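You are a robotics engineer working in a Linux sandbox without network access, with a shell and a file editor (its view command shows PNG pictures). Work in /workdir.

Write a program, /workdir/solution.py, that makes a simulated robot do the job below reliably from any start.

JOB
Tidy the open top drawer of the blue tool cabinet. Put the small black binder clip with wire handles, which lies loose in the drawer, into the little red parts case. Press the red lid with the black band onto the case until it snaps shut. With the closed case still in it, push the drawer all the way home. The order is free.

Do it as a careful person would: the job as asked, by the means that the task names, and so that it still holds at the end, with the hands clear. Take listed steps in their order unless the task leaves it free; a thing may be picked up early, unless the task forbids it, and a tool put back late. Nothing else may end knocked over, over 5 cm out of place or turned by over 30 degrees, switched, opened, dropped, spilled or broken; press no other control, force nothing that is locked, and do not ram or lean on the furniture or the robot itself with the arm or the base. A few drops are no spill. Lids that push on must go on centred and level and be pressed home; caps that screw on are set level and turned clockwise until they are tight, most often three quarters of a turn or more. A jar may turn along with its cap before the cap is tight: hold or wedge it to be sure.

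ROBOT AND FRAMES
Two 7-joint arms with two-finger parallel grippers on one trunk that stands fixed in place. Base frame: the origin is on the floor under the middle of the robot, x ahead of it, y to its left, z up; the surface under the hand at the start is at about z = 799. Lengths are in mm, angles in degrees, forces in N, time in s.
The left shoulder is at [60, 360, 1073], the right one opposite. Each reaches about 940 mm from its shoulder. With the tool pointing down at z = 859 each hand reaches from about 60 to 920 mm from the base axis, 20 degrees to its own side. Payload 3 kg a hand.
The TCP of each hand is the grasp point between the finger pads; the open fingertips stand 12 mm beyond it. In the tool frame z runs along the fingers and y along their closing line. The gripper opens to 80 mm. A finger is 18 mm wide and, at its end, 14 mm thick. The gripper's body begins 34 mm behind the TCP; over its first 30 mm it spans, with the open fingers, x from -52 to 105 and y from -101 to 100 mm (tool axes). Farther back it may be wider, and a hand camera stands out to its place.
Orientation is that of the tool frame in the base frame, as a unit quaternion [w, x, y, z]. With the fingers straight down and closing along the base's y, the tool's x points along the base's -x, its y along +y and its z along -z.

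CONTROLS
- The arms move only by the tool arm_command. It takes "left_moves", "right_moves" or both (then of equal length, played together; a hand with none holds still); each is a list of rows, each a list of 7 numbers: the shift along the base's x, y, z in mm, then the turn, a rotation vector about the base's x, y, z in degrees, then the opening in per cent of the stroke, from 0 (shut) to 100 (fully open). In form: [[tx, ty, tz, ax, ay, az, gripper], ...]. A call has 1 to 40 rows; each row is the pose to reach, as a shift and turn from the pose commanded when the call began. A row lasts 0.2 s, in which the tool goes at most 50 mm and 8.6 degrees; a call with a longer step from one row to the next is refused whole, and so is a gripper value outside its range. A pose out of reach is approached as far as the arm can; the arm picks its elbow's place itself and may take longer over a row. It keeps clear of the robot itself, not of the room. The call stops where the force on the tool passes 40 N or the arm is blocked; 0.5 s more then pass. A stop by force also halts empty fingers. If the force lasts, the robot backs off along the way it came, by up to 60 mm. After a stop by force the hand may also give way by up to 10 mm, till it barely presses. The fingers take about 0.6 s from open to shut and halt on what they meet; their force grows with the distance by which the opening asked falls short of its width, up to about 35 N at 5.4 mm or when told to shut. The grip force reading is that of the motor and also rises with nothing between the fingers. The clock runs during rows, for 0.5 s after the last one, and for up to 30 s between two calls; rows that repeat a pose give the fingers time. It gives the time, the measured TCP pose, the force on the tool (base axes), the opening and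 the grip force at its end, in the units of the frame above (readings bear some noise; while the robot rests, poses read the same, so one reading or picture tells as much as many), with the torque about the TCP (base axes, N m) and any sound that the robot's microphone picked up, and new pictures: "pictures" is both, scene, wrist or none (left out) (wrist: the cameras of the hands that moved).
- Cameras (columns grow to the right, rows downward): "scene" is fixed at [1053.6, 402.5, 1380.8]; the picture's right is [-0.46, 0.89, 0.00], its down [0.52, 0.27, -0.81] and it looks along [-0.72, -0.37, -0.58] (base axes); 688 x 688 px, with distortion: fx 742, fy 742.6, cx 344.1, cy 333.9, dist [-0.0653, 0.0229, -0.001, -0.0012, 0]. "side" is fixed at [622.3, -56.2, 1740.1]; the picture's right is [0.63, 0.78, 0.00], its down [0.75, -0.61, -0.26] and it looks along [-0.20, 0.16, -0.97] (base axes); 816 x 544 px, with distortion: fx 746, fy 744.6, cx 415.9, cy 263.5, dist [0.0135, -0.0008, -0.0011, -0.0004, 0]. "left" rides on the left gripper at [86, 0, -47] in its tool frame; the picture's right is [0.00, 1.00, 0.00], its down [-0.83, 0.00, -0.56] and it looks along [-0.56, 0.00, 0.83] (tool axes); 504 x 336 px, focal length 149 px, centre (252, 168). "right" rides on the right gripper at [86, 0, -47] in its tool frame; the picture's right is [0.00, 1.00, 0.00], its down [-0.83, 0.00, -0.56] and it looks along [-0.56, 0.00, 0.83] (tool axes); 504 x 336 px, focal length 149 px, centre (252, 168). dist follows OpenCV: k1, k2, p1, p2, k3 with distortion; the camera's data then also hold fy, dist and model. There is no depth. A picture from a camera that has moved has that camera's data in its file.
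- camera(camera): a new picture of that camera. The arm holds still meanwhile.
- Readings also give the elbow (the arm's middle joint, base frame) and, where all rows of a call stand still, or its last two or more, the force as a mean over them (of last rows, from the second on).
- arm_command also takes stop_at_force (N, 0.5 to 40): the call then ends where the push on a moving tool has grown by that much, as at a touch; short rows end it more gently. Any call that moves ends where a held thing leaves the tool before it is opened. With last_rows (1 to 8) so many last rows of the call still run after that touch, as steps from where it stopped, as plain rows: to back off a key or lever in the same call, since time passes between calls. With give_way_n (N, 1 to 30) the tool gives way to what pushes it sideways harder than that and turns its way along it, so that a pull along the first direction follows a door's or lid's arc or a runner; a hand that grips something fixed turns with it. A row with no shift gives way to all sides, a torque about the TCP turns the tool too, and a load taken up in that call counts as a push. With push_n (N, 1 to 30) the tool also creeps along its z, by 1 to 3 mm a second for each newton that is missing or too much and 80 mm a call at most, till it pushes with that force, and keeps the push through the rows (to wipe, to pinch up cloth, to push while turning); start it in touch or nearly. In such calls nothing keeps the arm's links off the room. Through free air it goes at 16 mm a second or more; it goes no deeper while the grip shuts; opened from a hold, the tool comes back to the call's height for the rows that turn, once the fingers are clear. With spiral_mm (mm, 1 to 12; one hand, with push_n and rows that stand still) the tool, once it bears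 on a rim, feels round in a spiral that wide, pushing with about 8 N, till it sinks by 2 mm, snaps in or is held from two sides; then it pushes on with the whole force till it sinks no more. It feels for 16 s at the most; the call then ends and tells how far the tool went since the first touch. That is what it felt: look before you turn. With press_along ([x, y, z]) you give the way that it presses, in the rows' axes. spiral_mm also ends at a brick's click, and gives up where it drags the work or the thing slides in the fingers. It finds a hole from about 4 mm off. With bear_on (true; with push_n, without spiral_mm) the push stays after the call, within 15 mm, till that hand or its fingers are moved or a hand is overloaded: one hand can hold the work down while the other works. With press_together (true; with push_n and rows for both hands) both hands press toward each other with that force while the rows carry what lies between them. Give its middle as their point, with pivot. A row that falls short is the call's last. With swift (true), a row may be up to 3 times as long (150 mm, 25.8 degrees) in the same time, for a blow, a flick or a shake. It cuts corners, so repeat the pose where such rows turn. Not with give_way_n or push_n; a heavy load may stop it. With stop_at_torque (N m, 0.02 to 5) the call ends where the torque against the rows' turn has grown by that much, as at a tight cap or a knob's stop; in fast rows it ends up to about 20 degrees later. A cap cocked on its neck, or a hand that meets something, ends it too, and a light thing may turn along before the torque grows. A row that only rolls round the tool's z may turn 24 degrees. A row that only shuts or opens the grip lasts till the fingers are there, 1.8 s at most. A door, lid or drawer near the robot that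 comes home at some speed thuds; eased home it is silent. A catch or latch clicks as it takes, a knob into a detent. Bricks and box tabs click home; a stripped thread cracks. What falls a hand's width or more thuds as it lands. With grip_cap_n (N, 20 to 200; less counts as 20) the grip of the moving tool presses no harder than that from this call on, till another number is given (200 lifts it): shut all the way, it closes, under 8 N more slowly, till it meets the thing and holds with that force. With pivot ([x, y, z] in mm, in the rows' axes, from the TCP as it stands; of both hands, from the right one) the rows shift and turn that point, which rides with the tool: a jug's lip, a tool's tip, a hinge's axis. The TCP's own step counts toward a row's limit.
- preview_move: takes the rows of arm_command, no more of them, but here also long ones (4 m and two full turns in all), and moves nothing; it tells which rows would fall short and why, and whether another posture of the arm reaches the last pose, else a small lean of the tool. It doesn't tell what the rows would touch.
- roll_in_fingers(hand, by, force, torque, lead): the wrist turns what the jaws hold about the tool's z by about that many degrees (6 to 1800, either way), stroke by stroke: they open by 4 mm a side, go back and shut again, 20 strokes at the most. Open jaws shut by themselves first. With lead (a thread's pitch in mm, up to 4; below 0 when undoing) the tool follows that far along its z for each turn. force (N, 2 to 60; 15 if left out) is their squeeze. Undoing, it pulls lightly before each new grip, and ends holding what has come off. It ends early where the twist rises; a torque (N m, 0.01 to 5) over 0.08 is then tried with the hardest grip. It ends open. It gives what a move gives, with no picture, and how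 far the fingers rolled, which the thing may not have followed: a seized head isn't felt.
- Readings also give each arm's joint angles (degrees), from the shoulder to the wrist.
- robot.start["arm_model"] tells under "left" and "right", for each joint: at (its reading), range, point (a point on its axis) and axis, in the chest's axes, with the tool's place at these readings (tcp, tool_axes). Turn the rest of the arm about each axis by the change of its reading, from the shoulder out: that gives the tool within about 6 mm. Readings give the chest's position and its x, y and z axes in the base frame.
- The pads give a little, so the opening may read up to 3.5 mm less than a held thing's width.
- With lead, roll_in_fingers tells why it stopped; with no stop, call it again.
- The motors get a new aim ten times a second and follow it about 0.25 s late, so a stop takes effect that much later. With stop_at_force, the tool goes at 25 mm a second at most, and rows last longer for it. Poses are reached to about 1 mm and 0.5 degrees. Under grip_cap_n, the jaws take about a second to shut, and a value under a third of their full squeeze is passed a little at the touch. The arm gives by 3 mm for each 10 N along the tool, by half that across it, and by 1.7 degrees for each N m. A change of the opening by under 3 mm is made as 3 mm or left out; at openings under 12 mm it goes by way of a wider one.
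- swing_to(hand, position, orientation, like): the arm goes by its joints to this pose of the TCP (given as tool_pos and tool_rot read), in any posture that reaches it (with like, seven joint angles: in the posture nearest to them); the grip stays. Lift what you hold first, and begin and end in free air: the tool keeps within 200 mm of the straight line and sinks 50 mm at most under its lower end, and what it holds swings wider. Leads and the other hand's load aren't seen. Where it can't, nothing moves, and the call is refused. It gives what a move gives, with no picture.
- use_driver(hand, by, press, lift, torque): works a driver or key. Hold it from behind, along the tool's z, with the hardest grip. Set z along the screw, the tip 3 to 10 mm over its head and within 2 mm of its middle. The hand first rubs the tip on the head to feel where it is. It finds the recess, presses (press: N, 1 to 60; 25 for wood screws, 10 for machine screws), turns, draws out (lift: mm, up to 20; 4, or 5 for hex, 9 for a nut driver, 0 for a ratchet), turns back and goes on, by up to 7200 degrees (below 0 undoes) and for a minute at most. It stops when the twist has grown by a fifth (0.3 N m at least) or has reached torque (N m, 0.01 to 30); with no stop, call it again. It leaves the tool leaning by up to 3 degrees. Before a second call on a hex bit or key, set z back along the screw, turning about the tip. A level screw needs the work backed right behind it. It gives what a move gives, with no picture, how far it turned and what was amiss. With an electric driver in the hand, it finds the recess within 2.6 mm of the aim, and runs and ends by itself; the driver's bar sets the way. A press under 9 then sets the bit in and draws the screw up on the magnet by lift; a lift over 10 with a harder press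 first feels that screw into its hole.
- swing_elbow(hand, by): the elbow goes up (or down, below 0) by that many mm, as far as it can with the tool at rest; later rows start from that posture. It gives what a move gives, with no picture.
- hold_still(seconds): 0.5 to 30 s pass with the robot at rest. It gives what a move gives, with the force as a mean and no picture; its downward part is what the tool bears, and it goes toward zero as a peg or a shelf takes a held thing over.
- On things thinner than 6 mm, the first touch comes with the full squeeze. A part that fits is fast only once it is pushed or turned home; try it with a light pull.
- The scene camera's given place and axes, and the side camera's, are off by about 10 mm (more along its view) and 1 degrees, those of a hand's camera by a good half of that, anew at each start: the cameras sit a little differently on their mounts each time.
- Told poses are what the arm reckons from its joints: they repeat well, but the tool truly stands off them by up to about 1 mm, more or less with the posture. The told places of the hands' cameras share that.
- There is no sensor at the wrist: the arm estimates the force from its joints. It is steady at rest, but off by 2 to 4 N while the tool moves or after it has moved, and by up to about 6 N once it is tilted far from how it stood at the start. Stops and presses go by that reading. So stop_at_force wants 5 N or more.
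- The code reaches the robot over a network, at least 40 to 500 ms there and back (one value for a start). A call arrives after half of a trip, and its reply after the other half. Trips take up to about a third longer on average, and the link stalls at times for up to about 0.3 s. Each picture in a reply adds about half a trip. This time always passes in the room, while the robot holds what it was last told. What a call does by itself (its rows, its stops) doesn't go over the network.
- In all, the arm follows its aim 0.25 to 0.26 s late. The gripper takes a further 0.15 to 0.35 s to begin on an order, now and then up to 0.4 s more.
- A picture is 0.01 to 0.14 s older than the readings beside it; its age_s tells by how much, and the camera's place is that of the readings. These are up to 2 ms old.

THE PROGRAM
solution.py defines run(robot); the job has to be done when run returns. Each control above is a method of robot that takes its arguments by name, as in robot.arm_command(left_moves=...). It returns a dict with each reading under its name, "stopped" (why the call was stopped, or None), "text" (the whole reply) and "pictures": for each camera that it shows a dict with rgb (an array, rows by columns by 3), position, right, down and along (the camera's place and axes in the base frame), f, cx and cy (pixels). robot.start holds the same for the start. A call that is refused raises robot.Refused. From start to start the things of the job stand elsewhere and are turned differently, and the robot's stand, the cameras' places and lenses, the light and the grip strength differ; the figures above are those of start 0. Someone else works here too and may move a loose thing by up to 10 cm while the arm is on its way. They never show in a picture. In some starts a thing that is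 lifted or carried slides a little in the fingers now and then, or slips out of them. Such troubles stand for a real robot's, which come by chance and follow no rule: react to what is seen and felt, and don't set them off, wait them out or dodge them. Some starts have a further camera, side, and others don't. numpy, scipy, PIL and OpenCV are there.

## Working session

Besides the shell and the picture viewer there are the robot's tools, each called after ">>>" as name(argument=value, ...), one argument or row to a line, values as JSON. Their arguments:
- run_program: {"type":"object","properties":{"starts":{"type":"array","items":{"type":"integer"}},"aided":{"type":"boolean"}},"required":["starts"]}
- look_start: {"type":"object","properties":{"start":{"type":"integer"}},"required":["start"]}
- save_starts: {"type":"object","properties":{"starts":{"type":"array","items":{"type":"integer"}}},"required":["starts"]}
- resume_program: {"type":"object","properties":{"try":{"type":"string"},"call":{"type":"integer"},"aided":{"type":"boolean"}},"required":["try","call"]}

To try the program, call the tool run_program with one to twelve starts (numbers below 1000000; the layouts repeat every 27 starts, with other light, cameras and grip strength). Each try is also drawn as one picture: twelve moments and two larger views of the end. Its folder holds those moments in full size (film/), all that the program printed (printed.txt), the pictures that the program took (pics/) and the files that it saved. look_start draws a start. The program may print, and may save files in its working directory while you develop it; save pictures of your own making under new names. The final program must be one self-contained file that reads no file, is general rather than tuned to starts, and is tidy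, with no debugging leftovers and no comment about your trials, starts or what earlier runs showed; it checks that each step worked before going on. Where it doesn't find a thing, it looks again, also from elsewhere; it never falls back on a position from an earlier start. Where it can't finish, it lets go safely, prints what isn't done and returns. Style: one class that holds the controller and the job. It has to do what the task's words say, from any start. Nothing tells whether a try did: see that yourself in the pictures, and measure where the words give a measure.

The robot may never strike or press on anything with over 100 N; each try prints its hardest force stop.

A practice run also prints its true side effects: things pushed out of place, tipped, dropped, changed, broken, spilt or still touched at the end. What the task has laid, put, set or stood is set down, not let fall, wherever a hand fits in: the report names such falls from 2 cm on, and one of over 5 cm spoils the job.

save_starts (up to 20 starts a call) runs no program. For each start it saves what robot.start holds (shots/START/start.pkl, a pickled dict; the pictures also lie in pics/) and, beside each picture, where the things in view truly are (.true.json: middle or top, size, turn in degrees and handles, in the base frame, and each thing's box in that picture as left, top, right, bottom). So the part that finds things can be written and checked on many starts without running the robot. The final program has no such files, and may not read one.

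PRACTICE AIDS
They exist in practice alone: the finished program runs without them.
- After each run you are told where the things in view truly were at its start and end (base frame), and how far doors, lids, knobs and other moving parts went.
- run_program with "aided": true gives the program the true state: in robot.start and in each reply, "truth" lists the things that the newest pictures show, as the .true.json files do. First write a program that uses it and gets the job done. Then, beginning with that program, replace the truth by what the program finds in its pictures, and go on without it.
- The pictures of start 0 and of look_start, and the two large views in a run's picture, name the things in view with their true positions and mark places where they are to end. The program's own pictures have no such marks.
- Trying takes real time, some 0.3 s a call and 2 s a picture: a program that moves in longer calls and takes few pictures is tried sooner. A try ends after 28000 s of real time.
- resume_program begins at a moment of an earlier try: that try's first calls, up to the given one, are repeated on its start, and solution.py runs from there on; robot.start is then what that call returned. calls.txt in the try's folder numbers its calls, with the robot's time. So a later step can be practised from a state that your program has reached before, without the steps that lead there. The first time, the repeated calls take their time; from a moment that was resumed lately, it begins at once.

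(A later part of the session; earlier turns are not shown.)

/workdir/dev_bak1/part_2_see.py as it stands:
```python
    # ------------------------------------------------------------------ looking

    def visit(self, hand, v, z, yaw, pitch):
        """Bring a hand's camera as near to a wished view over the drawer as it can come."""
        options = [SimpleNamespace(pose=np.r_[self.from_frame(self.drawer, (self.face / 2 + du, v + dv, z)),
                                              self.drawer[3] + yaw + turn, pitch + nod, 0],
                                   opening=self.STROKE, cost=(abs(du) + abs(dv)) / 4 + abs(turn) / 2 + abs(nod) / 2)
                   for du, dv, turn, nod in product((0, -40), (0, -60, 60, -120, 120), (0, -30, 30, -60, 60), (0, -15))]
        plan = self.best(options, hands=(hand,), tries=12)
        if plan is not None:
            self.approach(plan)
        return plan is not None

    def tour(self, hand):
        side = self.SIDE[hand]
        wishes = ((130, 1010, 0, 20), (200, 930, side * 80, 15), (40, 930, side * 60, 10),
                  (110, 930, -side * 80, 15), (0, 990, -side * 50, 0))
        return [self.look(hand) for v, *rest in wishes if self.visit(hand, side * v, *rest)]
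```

```bash
cd /workdir && sed -n 1,330p dev/part_3_job.py
```

```text
    # ------------------------------------------------------------------ ways to take hold

    def tip_pose(self, point, yaw, pitch):
        """Pose whose pads flank the point, with the lowest corner of the fingertips at its height."""
        sin, cos = np.sin(np.radians(pitch)), np.cos(np.radians(pitch))
        back = self.turned((6 * sin, 0, self.TIP * cos + self.FINGER_HALF_WIDTH * abs(sin)), yaw)
        return np.r_[point + back, yaw, pitch, 0]

    @staticmethod
    def lean_cost(pitch):
        return 0.5 * pitch if pitch > 0 else -0.8 * pitch

    def grips(self, name, place):
        """Options for gripping a thing, with the width that the jaws should then read."""
        if name == "clip":
            spots = [((0, self.CLIP_BODY_Y, 3), 90 + skew, 32, 58, abs(skew)) for skew in (0, -15, 15)]
            pitches = (0, 10, 20, 30, -10, -20)
        elif name == "lid":
            spots = [((0, 0, 3), 0, 52, opening, cost) for opening, cost in ((76, 0), (66, 10))]
            pitches = (0, 10, 20, -10)
        else:
            spots = [((x, 0, 22), 0, 50, 70, abs(x) / 3) for x in (0, -25, 25)]
            if not self.done["lid"]:
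                spots += [((x, 0, 27), 90, 3, 22, 15) for x in (-43.5, 43.5)]
                spots += [((x, y, 27), 0, 3, 20, 25) for x in (0, -22, 22) for y in (-23.5, 23.5)]
            pitches = (0, 15, 30, 42, -15, -25)
        return [SimpleNamespace(pose=self.tip_pose(self.from_frame(place, spot), place[3] + yaw + flip, pitch),
                                opening=opening, width=width, cost=cost + self.lean_cost(pitch))
                for (spot, yaw, width, opening, cost), flip, pitch in product(spots, (0, 180), pitches)]

    def load_balls(self, name, place, pose):
        """Balls in the tool frame that outline a thing at its place, held with this pose."""
        low, high = self.outline(name)
        points = np.array(list(product(*map(np.linspace, low, high, (5, 4, 2)))))
        return np.c_[(self.from_frame(place, points) - pose[:3]) @ self.tool_axes(pose), np.zeros(len(points))]

    def carried(self, pose, place, to):
        """The pose that takes a thing, held with the given pose, from its place to another."""
        return np.r_[self.from_frame(to, self.into_frame(place, pose[:3])), pose[3] + to[3] - place[3], pose[4:]]

    def deliveries(self, name, grip, place, case):
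        """Options for bringing the clip or the lid, held as in grip, to the mouth of the case."""
        if name == "lid":
            poses = [self.carried(grip.pose, place, case + (0, 0, self.RIM, flip)) for flip in (0, 180)]
        else:
            ahead = np.sign(self.into_frame(grip.pose[:4], place[:3])[0])
            spot = (ahead * (self.CLIP_BODY_Y - 3), 0, self.RIM + 2.5)
            poses = [self.tip_pose(self.from_frame(case + (0, 0, 0, flip), spot), case[3] + flip, grip.pose[4])
                     for flip in (0, 180)]
        return [SimpleNamespace(pose=pose, opening=grip.width + 12, cost=0) for pose in poses]

    def plan_delivery(self, name, grip, place):
        return self.best(self.deliveries(name, grip, place, self.things["case"]), touch=("case",),
                         hands=(grip.hand,), load=self.load_balls(name, place, grip.pose), rise=28)

    def plan_grips(self, name, hands=HANDS):
        support = "floor" if self.things[name][2] == self.FLOOR else "case"
        return self.plans(self.grips(name, self.things[name]), touch=(name, support), hands=hands, rise=65)

    def plan_transfer(self, name):
        """A grip on the clip or the lid from which it can also be brought to the case."""
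        place = self.things[name]
        for grip in islice(self.plan_grips(name), 10):
            if self.plan_delivery(name, grip, place):
                return grip
        return None

    # ------------------------------------------------------------------ handling

    def close_in(self, name, plan):
        """Come down over a thing in two stages, looking at it. Gives the pose for where it lies now."""
        planned = self.things[name]
        self.approach(plan)
        pose = plan.pose
        for share in (1.0, 0.45):
            self.travel(plan.hand, [pose + share * (plan.hover - plan.pose)])
            place = self.confirm(name, self.look(plan.hand))
            place[3] = planned[3] + self.wrap(place[3] - planned[3], 360 if name == "clip" else 180)
            pose = self.carried(plan.pose, planned, place)
            if abs(place - planned).max() > 12 or self.hand_room(pose, plan.opening, plan.touch)[0] < self.MARGIN - 2:
                self.travel(plan.hand, [plan.hover])
                raise RuntimeError(f"the {name} does not lie where it was expected")
        self.set_grip(plan.hand, plan.opening)
        self.touched |= name == "clip"
        return pose

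    def pick_up(self, name, grip, lift):
        """Grip a thing and lift it. Gives the place that it was taken from."""
        hand = grip.hand
        way = grip.hover - grip.pose
        grip.pose = self.close_in(name, grip)
        place = self.things.pop(name)
        if self.slide(hand, grip.pose, stop_at_force=8):
            self.set_grip(hand, 0)
        if not -4 < self.gap(hand) - grip.width < 3 or self.gap(hand) < 0.7:
            self.set_grip(hand, grip.opening)
            self.move(hand, grip.pose + way, 15)
            raise RuntimeError(f"the {name} was not gripped properly")
        self.held = (name, grip, place)
        self.lifted |= name == "clip"
        self.arms[hand].load = self.load_balls(name, place, grip.pose)
        self.move(hand, grip.pose + way * lift / way[2], 12)
        self.check_load(name, grip)
        return place

    def check_load(self, name, grip):
        if abs(self.gap(grip.hand) - grip.width) > 4 or self.gap(grip.hand) < 0.7:
            raise RuntimeError(f"the {name} has slipped out of the fingers")

    def let_go(self, hand, opening, way):
        self.set_grip(hand, opening)
        if self.gap(hand) < opening - 8:
            self.set_grip(hand, max(self.gap(hand) - 4, 0))
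        self.arms[hand].load = None
        self.move(hand, self.arms[hand].pose + way, 15)

    def put_down(self, name, grip, place):
        """Set a held thing down where it was taken from, or on the nearest free floor."""
        shifts = self.turned(list(product(range(-120, 121, 30), range(-120, 121, 30), [0])), self.drawer[3])
        places = np.array([np.r_[place[:2] + shift[:2], self.FLOOR, place[3]] for shift in shifts])
        free = self.room_for(name, places) > 4
        plan = self.plan_set_down(name, grip, place, places[free], np.linalg.norm(shifts[free], axis=1))
        if plan is None:
            raise RuntimeError(f"there is no way to put the {name} down")
        self.set_down(plan)

    def plan_set_down(self, name, grip, start, places, costs):
        options = [SimpleNamespace(pose=self.carried(grip.pose, start, place), opening=grip.opening, cost=cost)
                   for place, cost in zip(places, costs)]
        with self.supposing(name, None):
            return self.best(options, touch=("floor",), hands=(grip.hand,),
                             load=self.load_balls(name, start, grip.pose), rise=22)

    def set_down(self, plan):
        self.approach(plan)
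        self.slide(plan.hand, plan.pose, stop_at_force=6)
        self.let_go(plan.hand, plan.opening, (plan.hover - plan.pose) * 2.5)

    def plan_peek(self, plan):
        """A stop beside a plan's hover pose, from where the load does not hide what lies under it."""
        shifts = [np.r_[self.turned(shift, plan.pose[3]), 0, 0, 0]
                  for shift in ((65, 0, 6), (45, 40, 6), (45, -40, 6), (0, 60, 6), (0, -60, 6), (35, 0, 12))]
        options = [SimpleNamespace(pose=plan.hover + shift, opening=plan.opening, cost=8 * rank,
                                   onward=[-shift, plan.pose - plan.hover - shift]) for rank, shift in enumerate(shifts)]
        return self.best(options, touch=plan.touch, hands=(plan.hand,), load=self.arms[plan.hand].load)

    def bring_to_case(self, name, grip, place):
        """Carry the held thing to near the case's mouth, following the case if it is moved. Gives plan and view."""
        for _ in range(3):
            planned = self.things["case"]
            plan = self.plan_delivery(name, grip, place)
            if plan is None:
                break
            self.approach(self.plan_peek(plan) or plan)
            self.check_load(name, grip)
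            view = self.look(grip.hand)
            case = self.confirm("case", view)
            case[3] = planned[3] + self.wrap(case[3] - planned[3], 180)
            if abs(case - planned).max() < 5:
                plan.pose, plan.hover = (self.carried(pose, planned, case) for pose in (plan.pose, plan.hover))
                return plan, view
        raise RuntimeError(f"the case cannot be reached with the {name} in hand")

    def room_for(self, name, places):
        """For each of a thing's possible places, its distance from the walls and the other things."""
        low, high = self.outline(name)
        points = np.array(list(product(np.linspace(low[0], high[0], 5), np.linspace(low[1], high[1], 4), [6])))
        points = self.from_frame(np.asarray(places)[:, None], points)
        boxes = [box for key, box in self.obstacles().items() if key not in (name, "floor")]
        return self.room_around(np.dstack([points, np.zeros(points.shape[:2])]), boxes)

    def free_shifts(self, name):
        """Shifts that would take a thing to open floor near the case, the best first."""
        place = self.things[name]
        case_v = self.into_frame(self.drawer, self.things["case"][:3])[1]
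        goal = self.from_frame(self.drawer, (self.face / 2, np.clip(case_v, -150, 150), 0))
        now = min(self.room_for(name, [place])[0], 4)

        def demerit(shift):
            rooms = self.room_for(name, [place + np.r_[share * shift, 0] for share in np.linspace(0.1, 1, 10)])
            u, v, _ = self.into_frame(self.drawer, place[:3] + shift)
            cramped = max(abs(u - self.face / 2) - 35, 0) + max(abs(v) - 180, 0) + max(35 - rooms[-1], 0)
            return (cramped + 0.25 * np.linalg.norm((place[:3] + shift - goal)[:2])
                    + 0.2 * np.linalg.norm(shift) + 20 * max(now - rooms.min(), 0))

        return sorted((self.turned((length, 0, 0), self.drawer[3] + bearing)
                       for length in (40, 70, 100, 130) for bearing in range(0, 360, 20)), key=demerit)

    def pinches(self, place):
        """Options for pinching the clip. Along its length the jaws halt early, or its wedge would shoot out."""
        points = np.vstack([points for points, *_ in self.clip_lines(self.stance, 2)])
        anchors = np.array([(0, 0, 34), (0, 0, 2)] if self.stance == "standing" else [(0, 19, 1.5), (0, -15, 1.5)])
        options = []
        for anchor, yaw in product(anchors, range(0, 360, 10)):
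            local = self.turned(points - anchor, -yaw)
            span = local[abs(local[:, 0]) < 15, 1]
            point = anchor + self.turned((0, (span.min() + span.max()) / 2, 0), yaw)
            skew, across = abs(self.wrap(yaw, 90)), abs(self.wrap(yaw, 180)) > 45
            options += [SimpleNamespace(pose=self.tip_pose(self.from_frame(place, point), place[3] + yaw, pitch),
                                        opening=min(np.ceil(np.ptp(span) / 10) * 10 + 20, self.STROKE),
                                        pinch=0 if across else np.ptp(span) - 6,
                                        cost=(skew if across else 35 + 2 * skew) + 0.6 * self.lean_cost(pitch))
                        for pitch in self.LEANS]
        return options

    def presses(self, name, place):
        """Options for setting the shut fingertips, or one open finger's tip, on top of a thing."""
        if name == "clip":
            spots = [((0, 14, 6), 0), ((0, 1, 8), 8), ((0, -12, 11), 18)]
            spots += [((side * x, y, z), cost) for side in (-1, 1)
                      for x, y, z, cost in ((6, -14, 12, 30), (7, -1, 8, 30), (11, -4, 8, 70), (8, -21, 16, 70))]
        else:
            top = self.size[name][2]
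            spots = [((x, y, top), abs(x) + abs(y)) for x, y in ((0, 0), (0, -10), (0, 10), (-24, 0), (24, 0))]
        options = []
        for (spot, cost), yaw, pitch, side in product(spots, range(0, 360, 15), self.LEANS, (0, -1, 1)):
            pose = np.r_[self.from_frame(place, spot), self.drawer[3] + yaw, pitch, 0]
            tip = (-self.FINGER_HALF_WIDTH * np.sign(pitch), side * (self.STROKE + self.FINGER_THICKNESS) / 2, self.TIP)
            pose[:3] -= self.tool_axes(pose) @ tip
            options.append(SimpleNamespace(pose=pose, opening=self.STROKE * abs(side), pinch=None,
                                           cost=30 + cost + 0.6 * self.lean_cost(pitch) + 12 * abs(side)))
        return options

    def drag(self, name, options, shifts):
        """Move a thing over the floor by the first shift that one of the options allows. Tells whether one did."""
        for shift in shifts:
            for option in options:
                option.onward = [np.r_[shift, 0, 0, 0]]
            plan = self.best(options, touch=(name, "floor"), rise=65, tries=12)
            if plan is not None:
                break
        else:
            return False
        hand, arm = plan.hand, self.arms[plan.hand]
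        pose = self.close_in(name, plan)
        del self.things[name]
        if self.slide(hand, self.raised(pose, 12 if plan.pinch is None else 5), stop_at_force=8):
            touched = not self.slide(hand, self.raised(pose, -5), 2, stop_at_force=5)
            if plan.pinch is not None:
                self.slide(hand, self.raised(arm.pose, 0.7))
                self.set_grip(hand, plan.pinch, grip_cap_n=20)
                if self.gap(hand) > 2:
                    self.slide(hand, arm.pose + np.r_[shift + (0, 0, 3), 0, 0, 0], 10, stop_at_force=15)
                self.set_grip(hand, plan.opening, grip_cap_n=200)
            elif touched:
                self.slide(hand, arm.pose + np.r_[shift + (0, 0, -1.5), 0, 0, 0], 6, stop_at_force=20)
        self.withdraw(hand)
        return True

    def draw_out(self, name):
        """Draw the clip or the lid to open floor, pinched or under a fingertip, in a new way each time."""
        place = self.things[name]
        options = self.pinches(place) if name == "clip" else []
        if name == "lid" or self.stance == "lying":
            options += self.presses(name, place)
        for option in options:
            option.cost += self.chance.uniform(0, min(15 * self.draws, 60))
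        self.draws += 1
        if not self.drag(name, options, self.free_shifts(name)[:16:2]):
            if np.linalg.norm((self.things["case"] - place)[:2]) > 170:
                raise RuntimeError(f"no hand can get at the {name}")
            self.shift_case(away_from=place)

    def lay_down(self):
        """Tip over a clip that has come to stand on its spine or on its side."""
        place = self.things["clip"]
        height = 0.7 * self.size["clip"][2]
        options = []
        for heading, yaw, pitch in product((90, -90, 60, -60, 120, -120), range(0, 360, 30), (0, 20, 40, -20)):
            way = self.turned((1, 0, 0), place[3] + heading)
            room = self.room_for("clip", [place + np.r_[45 * way, 0]])[0]
            start = self.tip_pose(place[:3] - 34 * way + [0, 0, height], place[3] + yaw, pitch)
            options.append(SimpleNamespace(pose=start, opening=0, onward=[np.r_[55 * way, 0, 0, 0]],
                                           cost=abs(abs(heading) - 90) + max(50 - room, 0) + self.lean_cost(pitch)))
        plan = self.best(options, touch=("clip",), rise=45)
        if plan is None:
            self.draw_out("clip")
        else:
            self.stroke("clip", plan)

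    def tuck_in(self):
        """Sweep the fingertips over the case from either end, so that a clip that sticks out falls flat."""
        for end in (1, -1):
            case = self.things["case"]
            way = np.r_[self.turned((-72 * end, 0, 0), case[3]), 0, 0, 0]
            start = self.from_frame(case, (70 * end, 0, self.RIM + 4))
            plan = self.best([SimpleNamespace(pose=self.tip_pose(start, case[3] + yaw, pitch), opening=0, onward=[way],
                                              cost=yaw % 180 / 9 + self.lean_cost(pitch))
                              for yaw, pitch in product(range(0, 360, 45), (0, 15, -15))], touch=("case",), rise=35)
            if plan is not None:
                self.approach(plan)
                self.set_grip(plan.hand, 0)
                self.move(plan.hand, plan.pose, stop_at_force=8)
                self.slide(plan.hand, plan.pose + way, 6)
                self.withdraw(plan.hand, 35)

    def stroke(self, name, plan):
        """Lower the fingertips beside or into a thing and move it along with them."""
        pose, way = self.close_in(name, plan), plan.onward[0]
        del self.things[name]
        if self.slide(plan.hand, pose, stop_at_force=8):
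            self.slide(plan.hand, pose + way, 6)
            self.slide(plan.hand, self.arms[plan.hand].pose - 7 * way / np.linalg.norm(way))
        self.withdraw(plan.hand, 60)

    def withdraw(self, hand, height=55.0):
        """Lift the hand clear of the things on the floor, by the roomier of two ways."""
        arm = self.arms[hand]
        goals = [self.raised(arm.pose, height), arm.pose - np.r_[height * self.tool_axes(arm.pose)[:, 2], 0, 0, 0]]
        rooms = self.hand_room(goals, arm.opening, boxes=self.furniture())
        self.move(hand, goals[int(rooms[0] < min(rooms[1], self.MARGIN))], 15)

    def roomy_places(self, away_from):
        """Places for the case at which the lid can be put on, those nearest to its home first."""
        home = self.home_of_case()
        places = np.array([home + np.r_[self.turned((du, dv, 0), self.drawer[3]), turn] for du, dv, turn in product(
            range(-168, 169, 12), range(-240, 241, 12), (0, -10, 10, -20, 20))])
        u, v, _ = self.into_frame(self.drawer, places[:, :3]).T
        cost = np.linalg.norm(places[:, :2] - home[:2], axis=1) + 1.2 * abs(places[:, 3] - home[3])
        inside = (abs(u - self.face / 2) < 105) & (abs(v) < 230)
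        if away_from is not None:
            now = np.linalg.norm((self.things["case"] - away_from)[:2])
            inside &= np.linalg.norm((places - away_from)[:, :2], axis=1) > now + 60
        places = places[inside][np.argsort(cost[inside])]
        places = places[self.room_for("case", places) > 24]
        grips = [grip for hand in self.HANDS for grip in islice(self.plan_grips("lid", (hand,)), 2)]
        tried = []
        for place in places:
            if len(tried) < 25 and all(abs(place - other).max() > 18 for other in tried):
                hands = self.hands_with_room(place)
```

```bash
cd /workdir && sed -n 330,621p dev/part_3_job.py
```

```text
                hands = self.hands_with_room(place)
                tried += [place] if hands else []
                with self.supposing("case", place):
                    fits = any(self.plan_delivery("lid", grip, self.things["lid"]) for grip in grips if grip.hand in hands)
                if fits:
                    yield place

    def hands_with_room(self, case):
        """The hands that would have ample room and reach over the case at this place."""
        top = self.from_frame(case, (0, 0, self.RIM + 3))
        poses = np.array([self.tip_pose(top, case[3] + flip, pitch) for flip in (0, 180) for pitch in (0, 10, 20, -10)])
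        roomy = poses[self.hand_room(poses, 66, boxes=self.furniture()) > 12]
        return [hand for hand in self.HANDS if any(self.aimed(hand, pose)[1] < 20 for pose in roomy)]

    def carry_case(self, places, costs):
        """Set the case down at the cheapest of the places that a hand can bring it to. Tells whether there was one."""
        start = self.things["case"]
        places = [np.r_[place[:3], start[3] + self.wrap(place[3] - start[3], 180)] for place in places]
        plans = [(grip, self.plan_set_down("case", grip, start, places, costs))
                 for grip in islice(self.plan_grips("case"), 6 if places else 0)]
        grips = sorted(((grip.cost / 2 + plan.cost, grip) for grip, plan in plans if plan), key=lambda entry: entry[0])
        if grips:
            grip = grips[0][1]
            plan = self.plan_set_down("case", grip, self.pick_up("case", grip, 22), places, costs)
            if plan is None:
                raise RuntimeError("there is no way to set the case down")
            self.set_down(plan)
        return bool(grips)

    def shift_case(self, away_from=None):
        """Set the case down where the lid can be put on; if it cannot be gripped, hook it out first."""
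        places = list(islice(self.roomy_places(away_from), 5))
        if not self.carry_case(places, 15 * np.arange(len(places))):
            self.hook_case()

    def hook_case(self):
        """Draw the case toward open floor with the shut fingertips inside it."""
        case = self.things["case"]
        for shift in self.free_shifts("case")[:16:2]:
            way = np.r_[shift * (min(np.linalg.norm(shift), 50) + 18) / np.linalg.norm(shift), 0, 0, 0]
            options = [SimpleNamespace(pose=self.tip_pose(self.from_frame(case, (x, 0, 26)), self.drawer[3] + yaw, pitch),
                                       opening=0, onward=[way], cost=abs(x) + self.lean_cost(pitch))
                       for x, yaw, pitch in product((0, -20, 20), range(0, 360, 15), (0, 15, 30, -15))]
            plan = self.best(options, touch=("case",), rise=45, tries=12)
            if plan is not None:
                self.stroke("case", plan)
                return
        raise RuntimeError("there is no way to move the case to a place with more room")

    def home_of_case(self):
        return np.r_[self.from_frame(self.drawer, self.case_home[:3]), self.drawer[3] + self.case_home[3]]

    def return_case(self):
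        """Bring the shut case back to where it stood at first: carried if a hand has room there, else drawn."""
        case, home = self.things["case"], self.home_of_case()
        home[:3] -= self.turned((self.JOLT, 0, 0), self.drawer[3])
        off, twist = np.linalg.norm((home - case)[:2]), abs(self.wrap(home[3] - case[3], 180))
        self.done["case"] = bool(off < 35 and twist < 23)
        if self.done["case"]:
            return
        places = home + np.array(list(product(range(-96, 97, 8), range(-96, 97, 8), [0], (0, -9, 9, -18, 18))))
        places = places[self.room_for("case", places) > 4]
        gaps = np.linalg.norm((places - home)[:, :2], axis=1)
        costs = gaps + abs(places[:, 3] - home[3]) / 2
        near, nearer = gaps < 30, gaps < (off - 12 if twist < 23 else 96)
        ends = [home[:3] + self.turned((radius, 0, 0), bearing)
                for radius, bearings in ((0, [0]), (16, range(0, 360, 90)), (28, range(0, 360, 45))) for bearing in bearings]
        shifts = [end - case[:3] for end in ends if self.room_for("case", [np.r_[end, case[3]]])[0] > 4]
        if not (self.carry_case(places[near], costs[near]) or self.make_way("case")
                or twist < 23 and self.drag("case", self.presses("case", case), shifts)
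                or self.carry_case(places[nearer], costs[nearer])):
            self.done["case"] = bool(off < 44 and twist < 28)
            if not self.done["case"]:
                raise RuntimeError("the case cannot be brought back to its place")

    @contextmanager
    def supposing(self, name, place):
        """Plan for a while as if a thing stood at another place, or were away."""
        things = self.things
        self.things = {key: value for key, value in (things | {name: place}).items() if value is not None}
        try:
            yield
        finally:
            self.things = things

    # ------------------------------------------------------------------ the job

    def open_wider(self):
        """Draw the drawer further out, with the shut fingertips behind its front. Tells whether there was more to gain."""
        gain, slack = self.WIDEST - self.face, 10
        way = np.r_[self.turned((-gain - slack, 0, 0), self.drawer[3]), 0, 0, 0]
        options = [SimpleNamespace(pose=np.r_[self.from_frame(self.drawer, (self.FINGER_HALF_WIDTH + slack, v, 908)),
                                              self.drawer[3] + yaw, 0, 0], opening=0, cost=abs(v) / 10, onward=[way])
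                   for v, yaw in product(range(-240, 241, 60), (0, 180))]
        plan = self.best(options, touch=("front wall", "panel", "handle"), rise=55) if gain > 15 else None
        if plan is None:
            return False
        self.approach(plan)
        self.set_grip(plan.hand, 0)
        self.move(plan.hand, plan.pose, 15, stop_at_force=8)
        self.slide(plan.hand, plan.pose + way, 3, stop_at_force=25)
        self.note_slide(slack - np.linalg.norm((self.measured(plan.hand) - plan.pose)[:2]))
        self.move(plan.hand, self.arms[plan.hand].pose - way * slack / (gain + slack))
        self.withdraw(plan.hand)
        self.look_around()
        return True

    def make_way(self, *names):
        """Open the drawer wider if one of these things lies near the cabinet. Tells whether it did."""
        rearmost = max(self.into_frame(self.drawer, self.things[name][:3])[0] for name in names)
        return rearmost > self.face - 90 and self.open_wider()

    def prepare_case(self):
        """See to it that the lid can be taken and brought to the case. Gives that grip, if it can."""
        grip = self.plan_transfer("lid")
        if grip is None and not self.make_way("lid", "case"):
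            if next(self.plan_grips("lid"), None) is None:
                self.draw_out("lid")
            else:
                self.shift_case()
        return grip

    def stow_clip(self):
        if self.prepare_case() is None:
            return
        grip = self.plan_transfer("clip") if self.stance == "lying" else None
        if grip is None:
            if not self.make_way("clip", "case"):
                self.draw_out("clip") if self.stance == "lying" else self.lay_down()
            return
        plan, _ = self.bring_to_case("clip", grip, self.pick_up("clip", grip, 55))
        self.move(grip.hand, plan.hover, 15)
        self.slide(grip.hand, plan.pose, stop_at_force=6)
        if self.measured(grip.hand)[2] - plan.pose[2] > 5:
            self.move(grip.hand, plan.hover, 15)
            raise RuntimeError("the clip does not go into the case")
        self.let_go(grip.hand, plan.opening, (plan.hover - plan.pose) * 1.5)

    def fit_lid(self):
        grip = self.prepare_case()
        if grip is None:
            return
        hand = grip.hand
        place = self.pick_up("lid", grip, 55 if self.things["lid"][2] == self.FLOOR else 28)
        for nudge in ((0, 0), (0, 0), (2, 0), (-2, 0), (0, 2), (0, -2)):
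            plan, view = self.bring_to_case("lid", grip, place)
            seat = self.seat_pose(view, hand, grip, place) + np.r_[self.turned((*nudge, 0), plan.pose[3]), 0, 0, 0]
            if self.press_on(hand, seat):
                self.let_go(hand, plan.opening, (plan.hover - plan.pose) * 1.5)
                self.check_lid()
                return
            self.move(hand, plan.hover, 10)
        raise RuntimeError("the lid does not snap on")

    def check_lid(self):
        """After the snap: see that the lid sits on the case, which from then on counts as one thing with it."""
        self.find("lid", self.close_views(self.things["case"][:3] + (0, 0, self.RIM), 1, 8))
        if self.things["lid"][2] > self.FLOOR:
            self.things["case"] = self.things.pop("lid") - (0, 0, self.RIM, 0)
            self.size["case"] = np.add(self.SIZE["lid"], (0, 0, self.RIM))
            self.done["lid"] = True

    def press_on(self, hand, seat):
        """Lower the lid onto its seat and press harder step by step. Tells whether it snapped."""
        arm = self.arms[hand]
        near = self.raised(seat, 5)
        self.move(hand, self.raised(seat, 22), 15)
        self.sounds.clear()
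        if self.slide(hand, near, 3, stop_at_force=6):
            self.slide(hand, arm.pose + near - self.measured(hand))
            self.slide(hand, self.raised(arm.pose, -14), 2, stop_at_force=5)
        touch = self.measured(hand)
        if touch[2] > near[2]:
            self.move(hand, self.raised(seat, 28), 10)
            self.stance, self.done["clip"] = "jammed", False
            raise RuntimeError("something sticks out of the case")
        for _ in range(10):
            drift = np.r_[(self.measured(hand) - touch)[:2], 0, 0, 0, 0]
            if not self.slide(hand, self.raised(arm.pose - drift, -3), 1.5, rest=2) or self.heard("snap"):
                break
        self.slide(hand, self.raised(self.measured(hand), 0.5), 5)
        return self.heard("snap")

    def plan_push(self, stroke, travel):
        """A plan for pushing the drawer's handle, with the lean that the hand takes on before it nears the oven."""
        front = self.DRAWER["handle"][0][0]
        cabinet = {name: box for name, box in self.furniture().items() if name in self.CABINET}
        options = [SimpleNamespace(pose=np.r_[self.from_frame(self.drawer, (front - 32, v, 921)),
                                              self.drawer[3] + yaw, sign * first, 0],
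                                   lean=np.r_[0, 0, 0, 0, sign * (last - first), 0], opening=0,
                                   cost=abs(v) / 8 + abs(last - 22) + abs(last - first) / 2 + yaw / 12)
                   for v, (yaw, sign), (first, last) in product(
                       range(-240, 241, 80), ((0, -1), (180, 1)),
                       ((22, 22), (15, 15), (32, 32), (0, 22), (0, 15), (-15, 15), (-15, 22)))]
        for plan in self.plans(options, rise=50, tries=120):
            path = self.between([plan.pose, plan.pose + stroke * 40, plan.pose + plan.lean + stroke * max(travel / 2, 41),
                                 plan.pose + plan.lean + stroke * (travel + 22)])
            track = self.follow(plan.hand, self.joints(plan.hand),
                                np.vstack([self.between([self.arms[plan.hand].pose, *plan.stops, plan.pose]), path]))
            if (track is not None and self.hand_room(path, 0, boxes=cabinet).min() > self.MARGIN
                    and self.arm_room(plan.hand, track[-len(path):], cabinet).min() > self.ARM_MARGIN):
                return plan
        raise RuntimeError("no hand can push the drawer home")

    def shut_drawer(self):
        """Push the drawer home by its handle, after a last look at the case."""
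        stroke = np.r_[self.turned((1, 0, 0), self.drawer[3]), 0, 0, 0]
        travel = self.face - self.DRAWER["panel"][0][0]
        plan = self.plan_push(stroke, travel)
        hand, leaning = plan.hand, plan.pose + plan.lean
        self.approach(plan)
        self.move(hand, plan.pose, 15)
        self.done["case"] = False
        self.check_red_things(self.look_around())
        self.done["case"] = True
        lead = (self.finger_balls(0, 1)[:, :3] @ self.tool_axes(leaning).T @ stroke[:3]).max() + 2
        home = leaning + stroke * (travel + 32 - lead)
        for goal, step in ((plan.pose + stroke * 40, 5), (leaning + stroke * travel / 2, 12),
                           (home - stroke * 45, 12), (home - stroke * 8, 4)):
            if (goal - self.arms[hand].pose) @ stroke > 0 and (home - goal) @ stroke > 7 and not self.slide(hand, goal, step):
                break
        self.slide(hand, home + stroke * 5, 2, stop_at_force=10)
        short = (home - self.measured(hand)) @ stroke
        self.move(hand, self.arms[hand].pose - stroke * 60, 15)
        self.note_slide(travel - max(short, 0))
        self.things.clear()
        self.done["drawer"] = bool(short < 4)

    def free_hands(self):
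        """Put down whatever is still held, and lift the hands clear of the loose things."""
        for hand, arm in self.arms.items():
            if arm.load is not None:
                self.note(self.robot.hold_still(seconds=1))
                if self.gap(hand) > 0.7:
                    self.put_down(*self.held)
                arm.load = None
            if arm.pose[2] < self.FLOOR + 60:
                self.withdraw(hand, self.FLOOR + 70 - arm.pose[2])

    def take_stock(self):
        """Find again whatever has been handled, or has moved."""
        if "case" not in self.things and not self.done["case"]:
            self.find("case")
        if "lid" not in self.things and not self.done["lid"]:
            self.find("lid")
        if "clip" not in self.things and not self.done["clip"]:
            if self.stance == "jammed":
                self.tuck_in()
            if not (self.lifted and self.look_into_case()):
                self.find("clip")

    def step(self):
        """Do the next thing that the job needs."""
        if self.case_home is None:
            self.survey()
        self.free_hands()
        self.take_stock()
        if not self.done["clip"]:
            if "clip" in self.things:
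                self.stow_clip()
        elif not self.done["lid"]:
            self.fit_lid()
        elif not self.done["case"]:
            self.return_case()
        else:
            self.shut_drawer()

    def give_up(self):
        """Let go of whatever is held and take the hands away, as far as that can be done."""
        with suppress(RuntimeError, self.robot.Refused):
            self.free_hands()
            for hand in self.HANDS:
                self.park(hand)

    def run(self):
        setbacks = Counter()
        for _ in range(50):
            try:
                self.step()
            except (RuntimeError, self.robot.Refused) as setback:
                print("Setback:", setback)
                setbacks[str(setback)] += 1
            if self.done["drawer"] or max(setbacks.values(), default=0) > 4:
                break
        if not self.done["drawer"]:
            self.give_up()
        undone = [words for key, words in self.GOALS.items() if not self.done[key]]
        print("Not done: " + ", ".join(undone) if undone else "The job is done.")


def run(robot):
    DrawerTidier(robot).run()
```

```bash
cd /workdir && cat dev/part_2_see.py; cat dev/aided.py
```

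```text
    # ------------------------------------------------------------------ looking

    def look(self, camera):
        """A new view. The marks on the drawer's floor show whether the drawer has slid."""
        view = self.view(camera, self.robot.camera(camera=camera)["pictures"][camera])
        axis, across = self.turned(np.eye(3)[:2], self.drawer[3])
        shift, count = self.agreeing_shift(self.marks, self.specks(view),
                                           lambda shifts: (abs(shifts @ across) < 2) & (abs(shifts @ axis) < 80), 2.0)
        if count >= 4 and abs(shift @ axis) > 4:
            self.note_slide(shift @ axis)
        return view

    def note_slide(self, inward):
        """Move the drawer, and all that is known in it, along its runners."""
        shift = np.r_[self.turned((inward, 0, 0), self.drawer[3]), 0]
        self.drawer, self.marks, self.face = self.drawer + shift, self.marks + shift[:3], self.face - inward
        self.things = {name: place + shift for name, place in self.things.items()}

    def look_around(self):
        """New views from the fixed cameras and from the hands that are at work."""
        return [self.look(camera) for camera in self.robot.start["pictures"]
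                if camera not in self.HANDS or not self.arms[camera].parked]

    def tour(self):
        """Views of all parts of the drawer, from one hand and then from the other."""
        for hand, side in self.SIDE.items():
            self.park(self.OTHER[hand])
            for v, z, yaw, pitch in self.VIEWPOINTS:
                options = [SimpleNamespace(
                    pose=np.r_[self.from_frame(self.drawer, (self.face / 2 + du, side * v + dv, z)),
                               self.drawer[3] + side * yaw + turn, pitch + nod, 0],
                    opening=self.STROKE, cost=(abs(du) + abs(dv)) / 4 + abs(turn) / 2 + abs(nod) / 2)
                    for du, dv, turn, nod in product((0, -40), (0, -60, 60, -120, 120), (0, -30, 30, -60, 60), (0, -15))]
                plan = self.best(options, hands=(hand,), tries=12)
                if plan is not None:
                    self.approach(plan)
                    yield self.look(hand)

    def close_views(self, point, count, slant):
        """Near views of a point from different sides, at about this angle from the vertical."""
        views, furniture = [], [box for name, box in self.furniture().items() if name != "floor"]
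        for _ in range(count):
            options = []
            for yaw, pitch, spot in product(range(0, 360, 20), (0, 20, -15), product((0, 40, 72), [0], (85, 120))):
                pose = np.r_[point, self.drawer[3] + yaw, pitch, 0]
                pose[:3] -= self.tool_axes(pose) @ spot
                ray = self.tool_axes(pose) @ np.subtract(self.HAND_CAMERA, spot)
                sight = np.c_[point + np.outer(np.linspace(0.25, 1, 12), ray), np.zeros(12)]
                if pose[2] > self.FLOOR + 75 and self.room_around(sight[None], furniture)[0] > 10:
                    alike = sum(max(slant + 22 - self.angle(ray, view.position - point), 0) for view in views)
                    cost = abs(self.angle(ray, (0, 0, 1)) - slant) + 2 * alike + np.linalg.norm(ray) / 5 + abs(pitch) / 4
                    options.append(SimpleNamespace(pose=pose, opening=self.STROKE, cost=cost + self.chance.uniform(0, 6)))
            plan = self.best(options)
            if plan is not None:
                self.approach(plan)
                views.append(self.look(plan.hand))
        return views

    def screens(self, name):
        """Blocks that may hide a thing: the furniture, the other red thing and whatever is held."""
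        blocks = [self.block(place, *self.outline(other)) for other, place in self.things.items()
                  if other not in (name, "clip")]
        for hand, arm in self.arms.items():
            if arm.load is not None:
                pose = self.measured(hand)
                blocks.append((pose[:3], self.tool_axes(pose), arm.load[:, :3].min(0) - 2, arm.load[:, :3].max(0) + 2))
        return self.furniture_blocks() + blocks

    def fit_red(self, name, views, place):
        """Fit the case or the lid near a place. Gives the place and which points of the outline agree."""
        shape, level = ("lid", self.RIM) if name == "case" and self.done["lid"] else (name, 0)

        def parts_at(values):
            return self.red_parts(shape, *self.block(np.r_[values[:2], place[2] + level, values[2]], 0, 0)[:2])

        blocks = self.screens(name) if place[2] == self.FLOOR else self.furniture_blocks()
        values, agreeing = self.fit(views, parts_at, place[[0, 1, 3]], (5, 5, 2), (5, 4, 2), blocks)
        return np.r_[values[:2], place[2], values[2]], agreeing

    def locate_red(self, name, views, expected=None):
        """The likeliest place of the case or the lid, and the share of its outline that the views bear out."""
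        shape, levels = ("lid", [self.RIM]) if self.done["lid"] else (name, [0, self.RIM] if name == "lid" else [0])
        frame, half = self.floor_window()
        starts = [] if expected is None else [(expected, 0.1)]
        for level in levels:
            blocks = self.furniture_blocks() if level else self.screens(name)
            score, place = self.scan(views, self.red_template(shape), frame + (0, 0, level, 0), half, 4, range(0, 180, 8), blocks)
            if score > 0.55:
                place = self.scan(views, self.red_template(shape), place, (6, 6), 1.5, range(-6, 7, 2), blocks)[1]
                starts.append((place - (0, 0, level * self.done["lid"], 0), 0))
        best = (0, None)
        for start, favour in starts:
            place, agreeing = self.fit_red(name, views, start)
            best = max(best, (agreeing.sum() / (len(agreeing) + 4) + favour, place), key=lambda entry: entry[0])
        return best

    def locate_clip(self, views, frame, half, stance, yaws=range(0, 360, 10), loose=True):
        """The score and the place of the clip's best match in a window, for one stance."""
        blocks = self.screens("clip") if loose else self.furniture_blocks() + self.case_walls()
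        _, place = self.scan(views, self.clip_template(stance, 2), frame, half, 2, yaws, blocks, loose)
        return self.scan(views, self.clip_template(stance, 1), place, (4, 4), 1, range(-8, 9, 2), blocks, loose)

    def case_walls(self):
        low, high = self.outline("case")
        return [self.block(self.things["case"], np.where(np.arange(3) == axis, side, low),
                           np.where(np.arange(3) == axis, side, high))
                for axis in (0, 1) for side in (low[axis], high[axis])]

    def examine_clip(self, views, frame, half, loose=True):
        """The score, place and stance of the clip's best match in a window. Untouched, it lies flat."""
        stances = self.STANCES if self.touched else ["lying"]
        return max(((*self.locate_clip(views, frame, half, stance, loose=loose), stance) for stance in stances),
                   key=lambda match: match[0])

    def sight(self, name, views):
        """Pick out a thing in the views and make sure of it from close by. Tells whether it is known now."""
        if name == "clip":
            score, place = self.locate_clip(views, *self.floor_window(), "lying")
            if score < 0.14:
                return False
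            views[:] = self.close_views(place[:3] + (0, 0, 8), 3, 33)
            score, place, self.stance = self.examine_clip(views, np.r_[place[:3], self.drawer[3]], (40, 40))
            self.size["clip"] = np.ptp(np.vstack([points for points, *_ in self.clip_lines(self.stance, 1)]), axis=0)
        else:
            score, place = self.locate_red(name, views)
            if place is None:
                return False
            views[:] = self.close_views(place[:3] + (0, 0, self.size[name][2]), 1, 8) or views
            score, place = self.locate_red(name, views, place)
        if score > self.SURE[name]:
            self.things[name] = place
        return name in self.things

    def find(self, name, views=None):
        """Search for a thing, from more and more places."""
        views = list(views or self.look_around())
        further = self.tour()
        while not self.sight(name, views):
            views.append(next(further, None))
            if views[-1] is None:
                self.open_wider()
                raise RuntimeError(f"the {name} is nowhere to be seen")

    def doubt(self, name):
        """Forget where a thing is, unless it has been doubted at this very place and found there again."""
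        if name not in self.doubted or abs(self.doubted[name] - self.things[name])[:2].max() > 4:
            self.doubted[name] = self.things.pop(name)
            raise RuntimeError(f"the {name} is no longer where it was")

    def check_red_things(self, views, names=("case", "lid")):
        for name in set(names) & set(self.things):
            agreeing = self.fit_red(name, views, self.things[name])[1]
            if len(agreeing) > 30 and agreeing.mean() < 0.35:
                self.doubt(name)

    def confirm(self, name, view):
        """Where a thing stands in a new view; a setback if it, or a thing near it, has gone."""
        expected = self.things[name]
        if name == "clip":
            score, place = self.scan([view], self.clip_template(self.stance, 1), expected, (3, 3), 1, (-4, 0, 4),
                                     self.screens(name))[0], expected
            rival = self.locate_clip([view], np.r_[expected[:3], self.drawer[3]], (110, 110), self.stance)[0]
            seen = score > max(0.14, 0.65 * rival)
        else:
            score, place = self.locate_red(name, [view], expected)
            hidden = any(arm.load is not None for arm in self.arms.values())
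            seen = score > self.SURE[name] / (1 + hidden)
            place = expected if hidden and score < 0.75 and abs(place - expected).max() < 8 else place
        if seen:
            self.things[name] = place
        else:
            self.doubt(name)
        self.check_red_things([view], {"case", "lid"} - {name})
        return self.things[name]

    def look_into_case(self):
        """Tells whether the clip is in the case. It counts as stowed if it lies flat there."""
        inside = self.things["case"] + (0, 0, 3, 0)
        views = self.close_views(inside[:3] + (0, 0, 20), 2, 12)
        if views:
            inside = self.confirm("case", views[-1]) + (0, 0, 3, 0)
        body = [("grey", 1, list(product((-9, 0, 9), (-5, 5), [12])))]
        blocks = self.furniture_blocks() + self.case_walls()
        if self.scan(views, body, inside, (33, 8), 2, (0, 90), blocks)[0] < 0.2:
            return False
        self.done["clip"] = self.examine_clip(views, inside, (30, 10), loose=False)[2] == "lying"
        self.stance = "lying" if self.done["clip"] else "jammed"
        return True

    def seat_pose(self, view, hand, grip, place):
        """The pose that sets the lid, as it now sits in the fingers, squarely on the case."""
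        pose = self.measured(hand)
        tool = self.tool_axes(pose)
        offset = (place[:3] - grip.pose[:3]) @ self.tool_axes(grip.pose)

        def parts_at(values):
            axes = Rotation.from_euler("ZY", (pose[3] + values[4], pose[4] - grip.pose[4] + values[3]), degrees=True)
            return self.red_parts("lid", pose[:3] + tool @ (offset + values[:3]), axes.as_matrix())

        fits = [self.fit([view], parts_at, np.zeros(5), (4, 1, 3, 3, 0.5), reaches, self.furniture_blocks())
                for reaches in ((4, 2), (14, 8, 4, 2))]
        values, agreeing = max(fits, key=lambda fit: fit[1].sum())
        if agreeing.sum() < 0.5 * len(agreeing) or abs(values[3]) > 15:
            raise RuntimeError("the lid sits askew in the fingers")
        case = self.things["case"]
        seat = np.r_[case[:3] + (0, 0, self.RIM), pose[3] + self.wrap(case[3] - pose[3] - values[4], 180),
                     grip.pose[4] - values[3], 0]
        seat[:3] -= self.tool_axes(seat) @ (offset + values[:3])
        return seat

    def find_drawer(self, views):
        """Find the drawer in the views, or else in new ones from hands drawn back and turned."""
        for turn in (45, -90, None):
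            self.spot_drawer(views)
            self.calibrate(views)
            if self.spot_drawer(views) > 0.25:
                self.fit_drawer(views, (15, 8, 4))
                return
            if turn is not None:
                for hand, arm in self.arms.items():
                    self.slide(hand, arm.pose + (-40, 0, 0, turn, 0, 0), stop_at_force=8)
                views += self.look_around()
        raise RuntimeError("the drawer is nowhere to be seen")

    def survey(self):
        """Measure the drawer, the cameras and the things, and note where the case stands at first."""
        views = [self.view(camera, picture) for camera, picture in self.robot.start["pictures"].items()]
        self.find_drawer(views)
        first = len(views)
        views += self.tour()
        self.marks = self.calibrate(views)
        self.fit_drawer(views, (8, 4))
        for count in range(first, len(views) + 1):
            score, place = self.locate_red("case", views[:count])
            if score > 0.45:
                self.case_home = np.r_[self.into_frame(self.drawer, place[:3]), place[3] - self.drawer[3]]
                break
        for name in ("lid", "case", "clip"):
            self.find(name, views)

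import sys,pickle,time,traceback
from core import *
np.set_printoptions(precision=1,suppress=True,linewidth=160,legacy='1.25')
NAMES={'binder clip':'clip','red fuse case':'case','fuse case lid':'lid'}
STATES={}
class Rec:
    """records all replies"""
    def __init__(s,robot):
        s.r=robot; s.start=robot.start; s.Refused=robot.Refused; s.T={}; s.log=[]; s.rec('start',{},robot.start)
    def rec(s,n,k,r):
        for t in r.get('truth') or []: s.T[t['name']]=t
        s.log.append((n,k,r,dict(s.T)))
        for l in r['text'].split('\n'):
            if 'leant' in l or l.startswith('heard'): print('   [%d] !!'%(len(s.log)-1),l)
        if r.get('stopped') and 'as was asked' not in r['stopped']: print('   [%d] !!'%(len(s.log)-1),r['stopped'][:130])
        return r
    def __getattr__(s,n): return lambda **k: s.rec(n,k,getattr(s.r,n)(**k))
class Logged(DrawerTidier):
    """the real controller; truth (if any) is only printed"""
    def where(s,p): return np.r_[s.into_frame(s.drawer,p[:3]),s.wrap(p[3]-s.drawer[3]),p[4:]]
    def say(s,*a): print('[%d t=%.0f]'%(len(s.robot.log)-1,s.reading['time']),*a)
    def err(s,name,p):
        t=s.robot.T.get([k for k,v in NAMES.items() if v==name][0])
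        if t is None or p is None: return ''
        return 'err %s z%d tilt %d'%(np.r_[p[:2]-t['centre'][:2],s.wrap(p[3]-t['yaw'],360 if name=='clip' else 180)].round().astype(int),t['foot_top_z'][0],t['tilt'])
    def survey(s):
        super().survey(); s.say('surveyed',s.drawer,round(s.face),len(s.marks),'home',s.case_home)
    def find_drawer(s,v):
        super().find_drawer(v); s.say('drawer',s.drawer,round(s.face))
    def look(s,cam):
        f=s.face; v=super().look(cam)
        if f!=s.face: s.say('DRAWER SLID',round(f-s.face,1))
        return v
    def sight(s,name,views):
        s.last=None; r=super().sight(name,views); s.say('found' if r else 'NOT FOUND',name,s.where(s.things[name])[[0,1,3]] if r else '',s.stance if name=='clip' else '',s.last,s.err(name,s.things.get(name))); return r
    def examine_clip(s,views,frame,half,loose=True):
        R=[(*s.locate_clip(views,frame,half,st,loose=loose),st) for st in (s.STANCES if s.touched else ['lying'])]; s.last=' '.join('%.2f'%r[0] for r in R)
        return max(R,key=lambda r:r[0])
    def locate_red(s,*a):
        r=super().locate_red(*a); s.last='%.2f'%r[0]; return r
    def locate_clip(s,*a,**k):
        r=super().locate_clip(*a,**k); s.sc=getattr(s,'sc',[])[-1:]+['%.2f'%r[0]]; s.last=s.sc; return r
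    def doubt(s,name):
        s.say('DOUBT',name,s.last,s.err(name,s.things[name])); return super().doubt(name)
    def confirm(s,name,view):
        p=super().confirm(name,view); s.say('  conf',name,s.last,s.err(name,p)); return p
    def look_into_case(s):
        s.last=None; r=super().look_into_case(); s.say('in case',r,s.stance,s.last,s.robot.T.get('binder clip',{}).get('foot_top_z','')); return r
    def pick_up(s,name,grip,*a):
        s.say('pick',name,grip.hand,s.where(grip.pose),'w',grip.width); return super().pick_up(name,grip,*a)
    def close_in(s,name,plan):
        if hasattr(plan,'onward'): s.say(('stroke' if not hasattr(plan,'pinch') else 'drag' if plan.pinch is None else 'pinch%d'%plan.pinch),name,s.where(s.things[name])[[0,1,3]],plan.hand,s.where(plan.pose),'open',plan.opening,'by',s.turned(plan.onward[0][:3],-s.drawer[3]))
        return super().close_in(name,plan)
    def seat_pose(s,view,hand,grip,place):
        p=super().seat_pose(view,hand,grip,place); q=s.carried(grip.pose,place,s.things['case']+(0,0,40,0)); s.say('  seat',s.where(p),'vs blind',s.turned((p-q)[:3],-p[3])); return p
    def press_on(s,hand,seat):
        r=super().press_on(hand,seat); s.say('  pressed',r,(s.measured(hand)-seat)[:3]); return r
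    def set_down(s,plan):
        s.say('set down',s.where(plan.pose)); return super().set_down(plan)
    def open_wider(s):
        r=super().open_wider(); s.say('OPEN WIDER',r,round(s.face),s.robot.T.get('top tool cabinet drawer',{}).get('now')); return r
    def step(s):
        import copy
        d={k:v for k,v in vars(s).items() if k not in('robot','reading')}
        STATES[len(s.robot.log)-1]=copy.deepcopy(d)|{'reading':{k:v for k,v in s.reading.items() if k!='pictures'}}
        return super().step()
    def tuck_in(s):
        s.say('TUCK IN'); return super().tuck_in()
    def shut_drawer(s):
        s.say('shut'); return super().shut_drawer()
def go(robot,cls=Logged,resume=None):
    import contextlib
    rec=Rec(robot); t0=time.process_time()
    with open('log.txt','w',buffering=1) as f, contextlib.redirect_stdout(f):
        try:
            if resume:
                rec.start=pickle.load(open(f'/workdir/runs/{resume[0]}/log.pkl','rb'))[0][2]
            c=cls(rec)
            if resume:
                vars(c).update(pickle.load(open(f'/workdir/runs/{resume[0]}/states.pkl','rb'))[resume[1]])
            c.run()
        except Exception: traceback.print_exc(file=sys.stdout)
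    T=open('log.txt').read()
    print(T.strip().split('\n')[-1][:150],'| setbacks',T.count('Setback'),'leant',T.count('leant'),'cpu %.0f s'%(time.process_time()-t0))
    pickle.dump(rec.log,open('log.pkl','wb')); pickle.dump(STATES,open('states.pkl','wb'))
```

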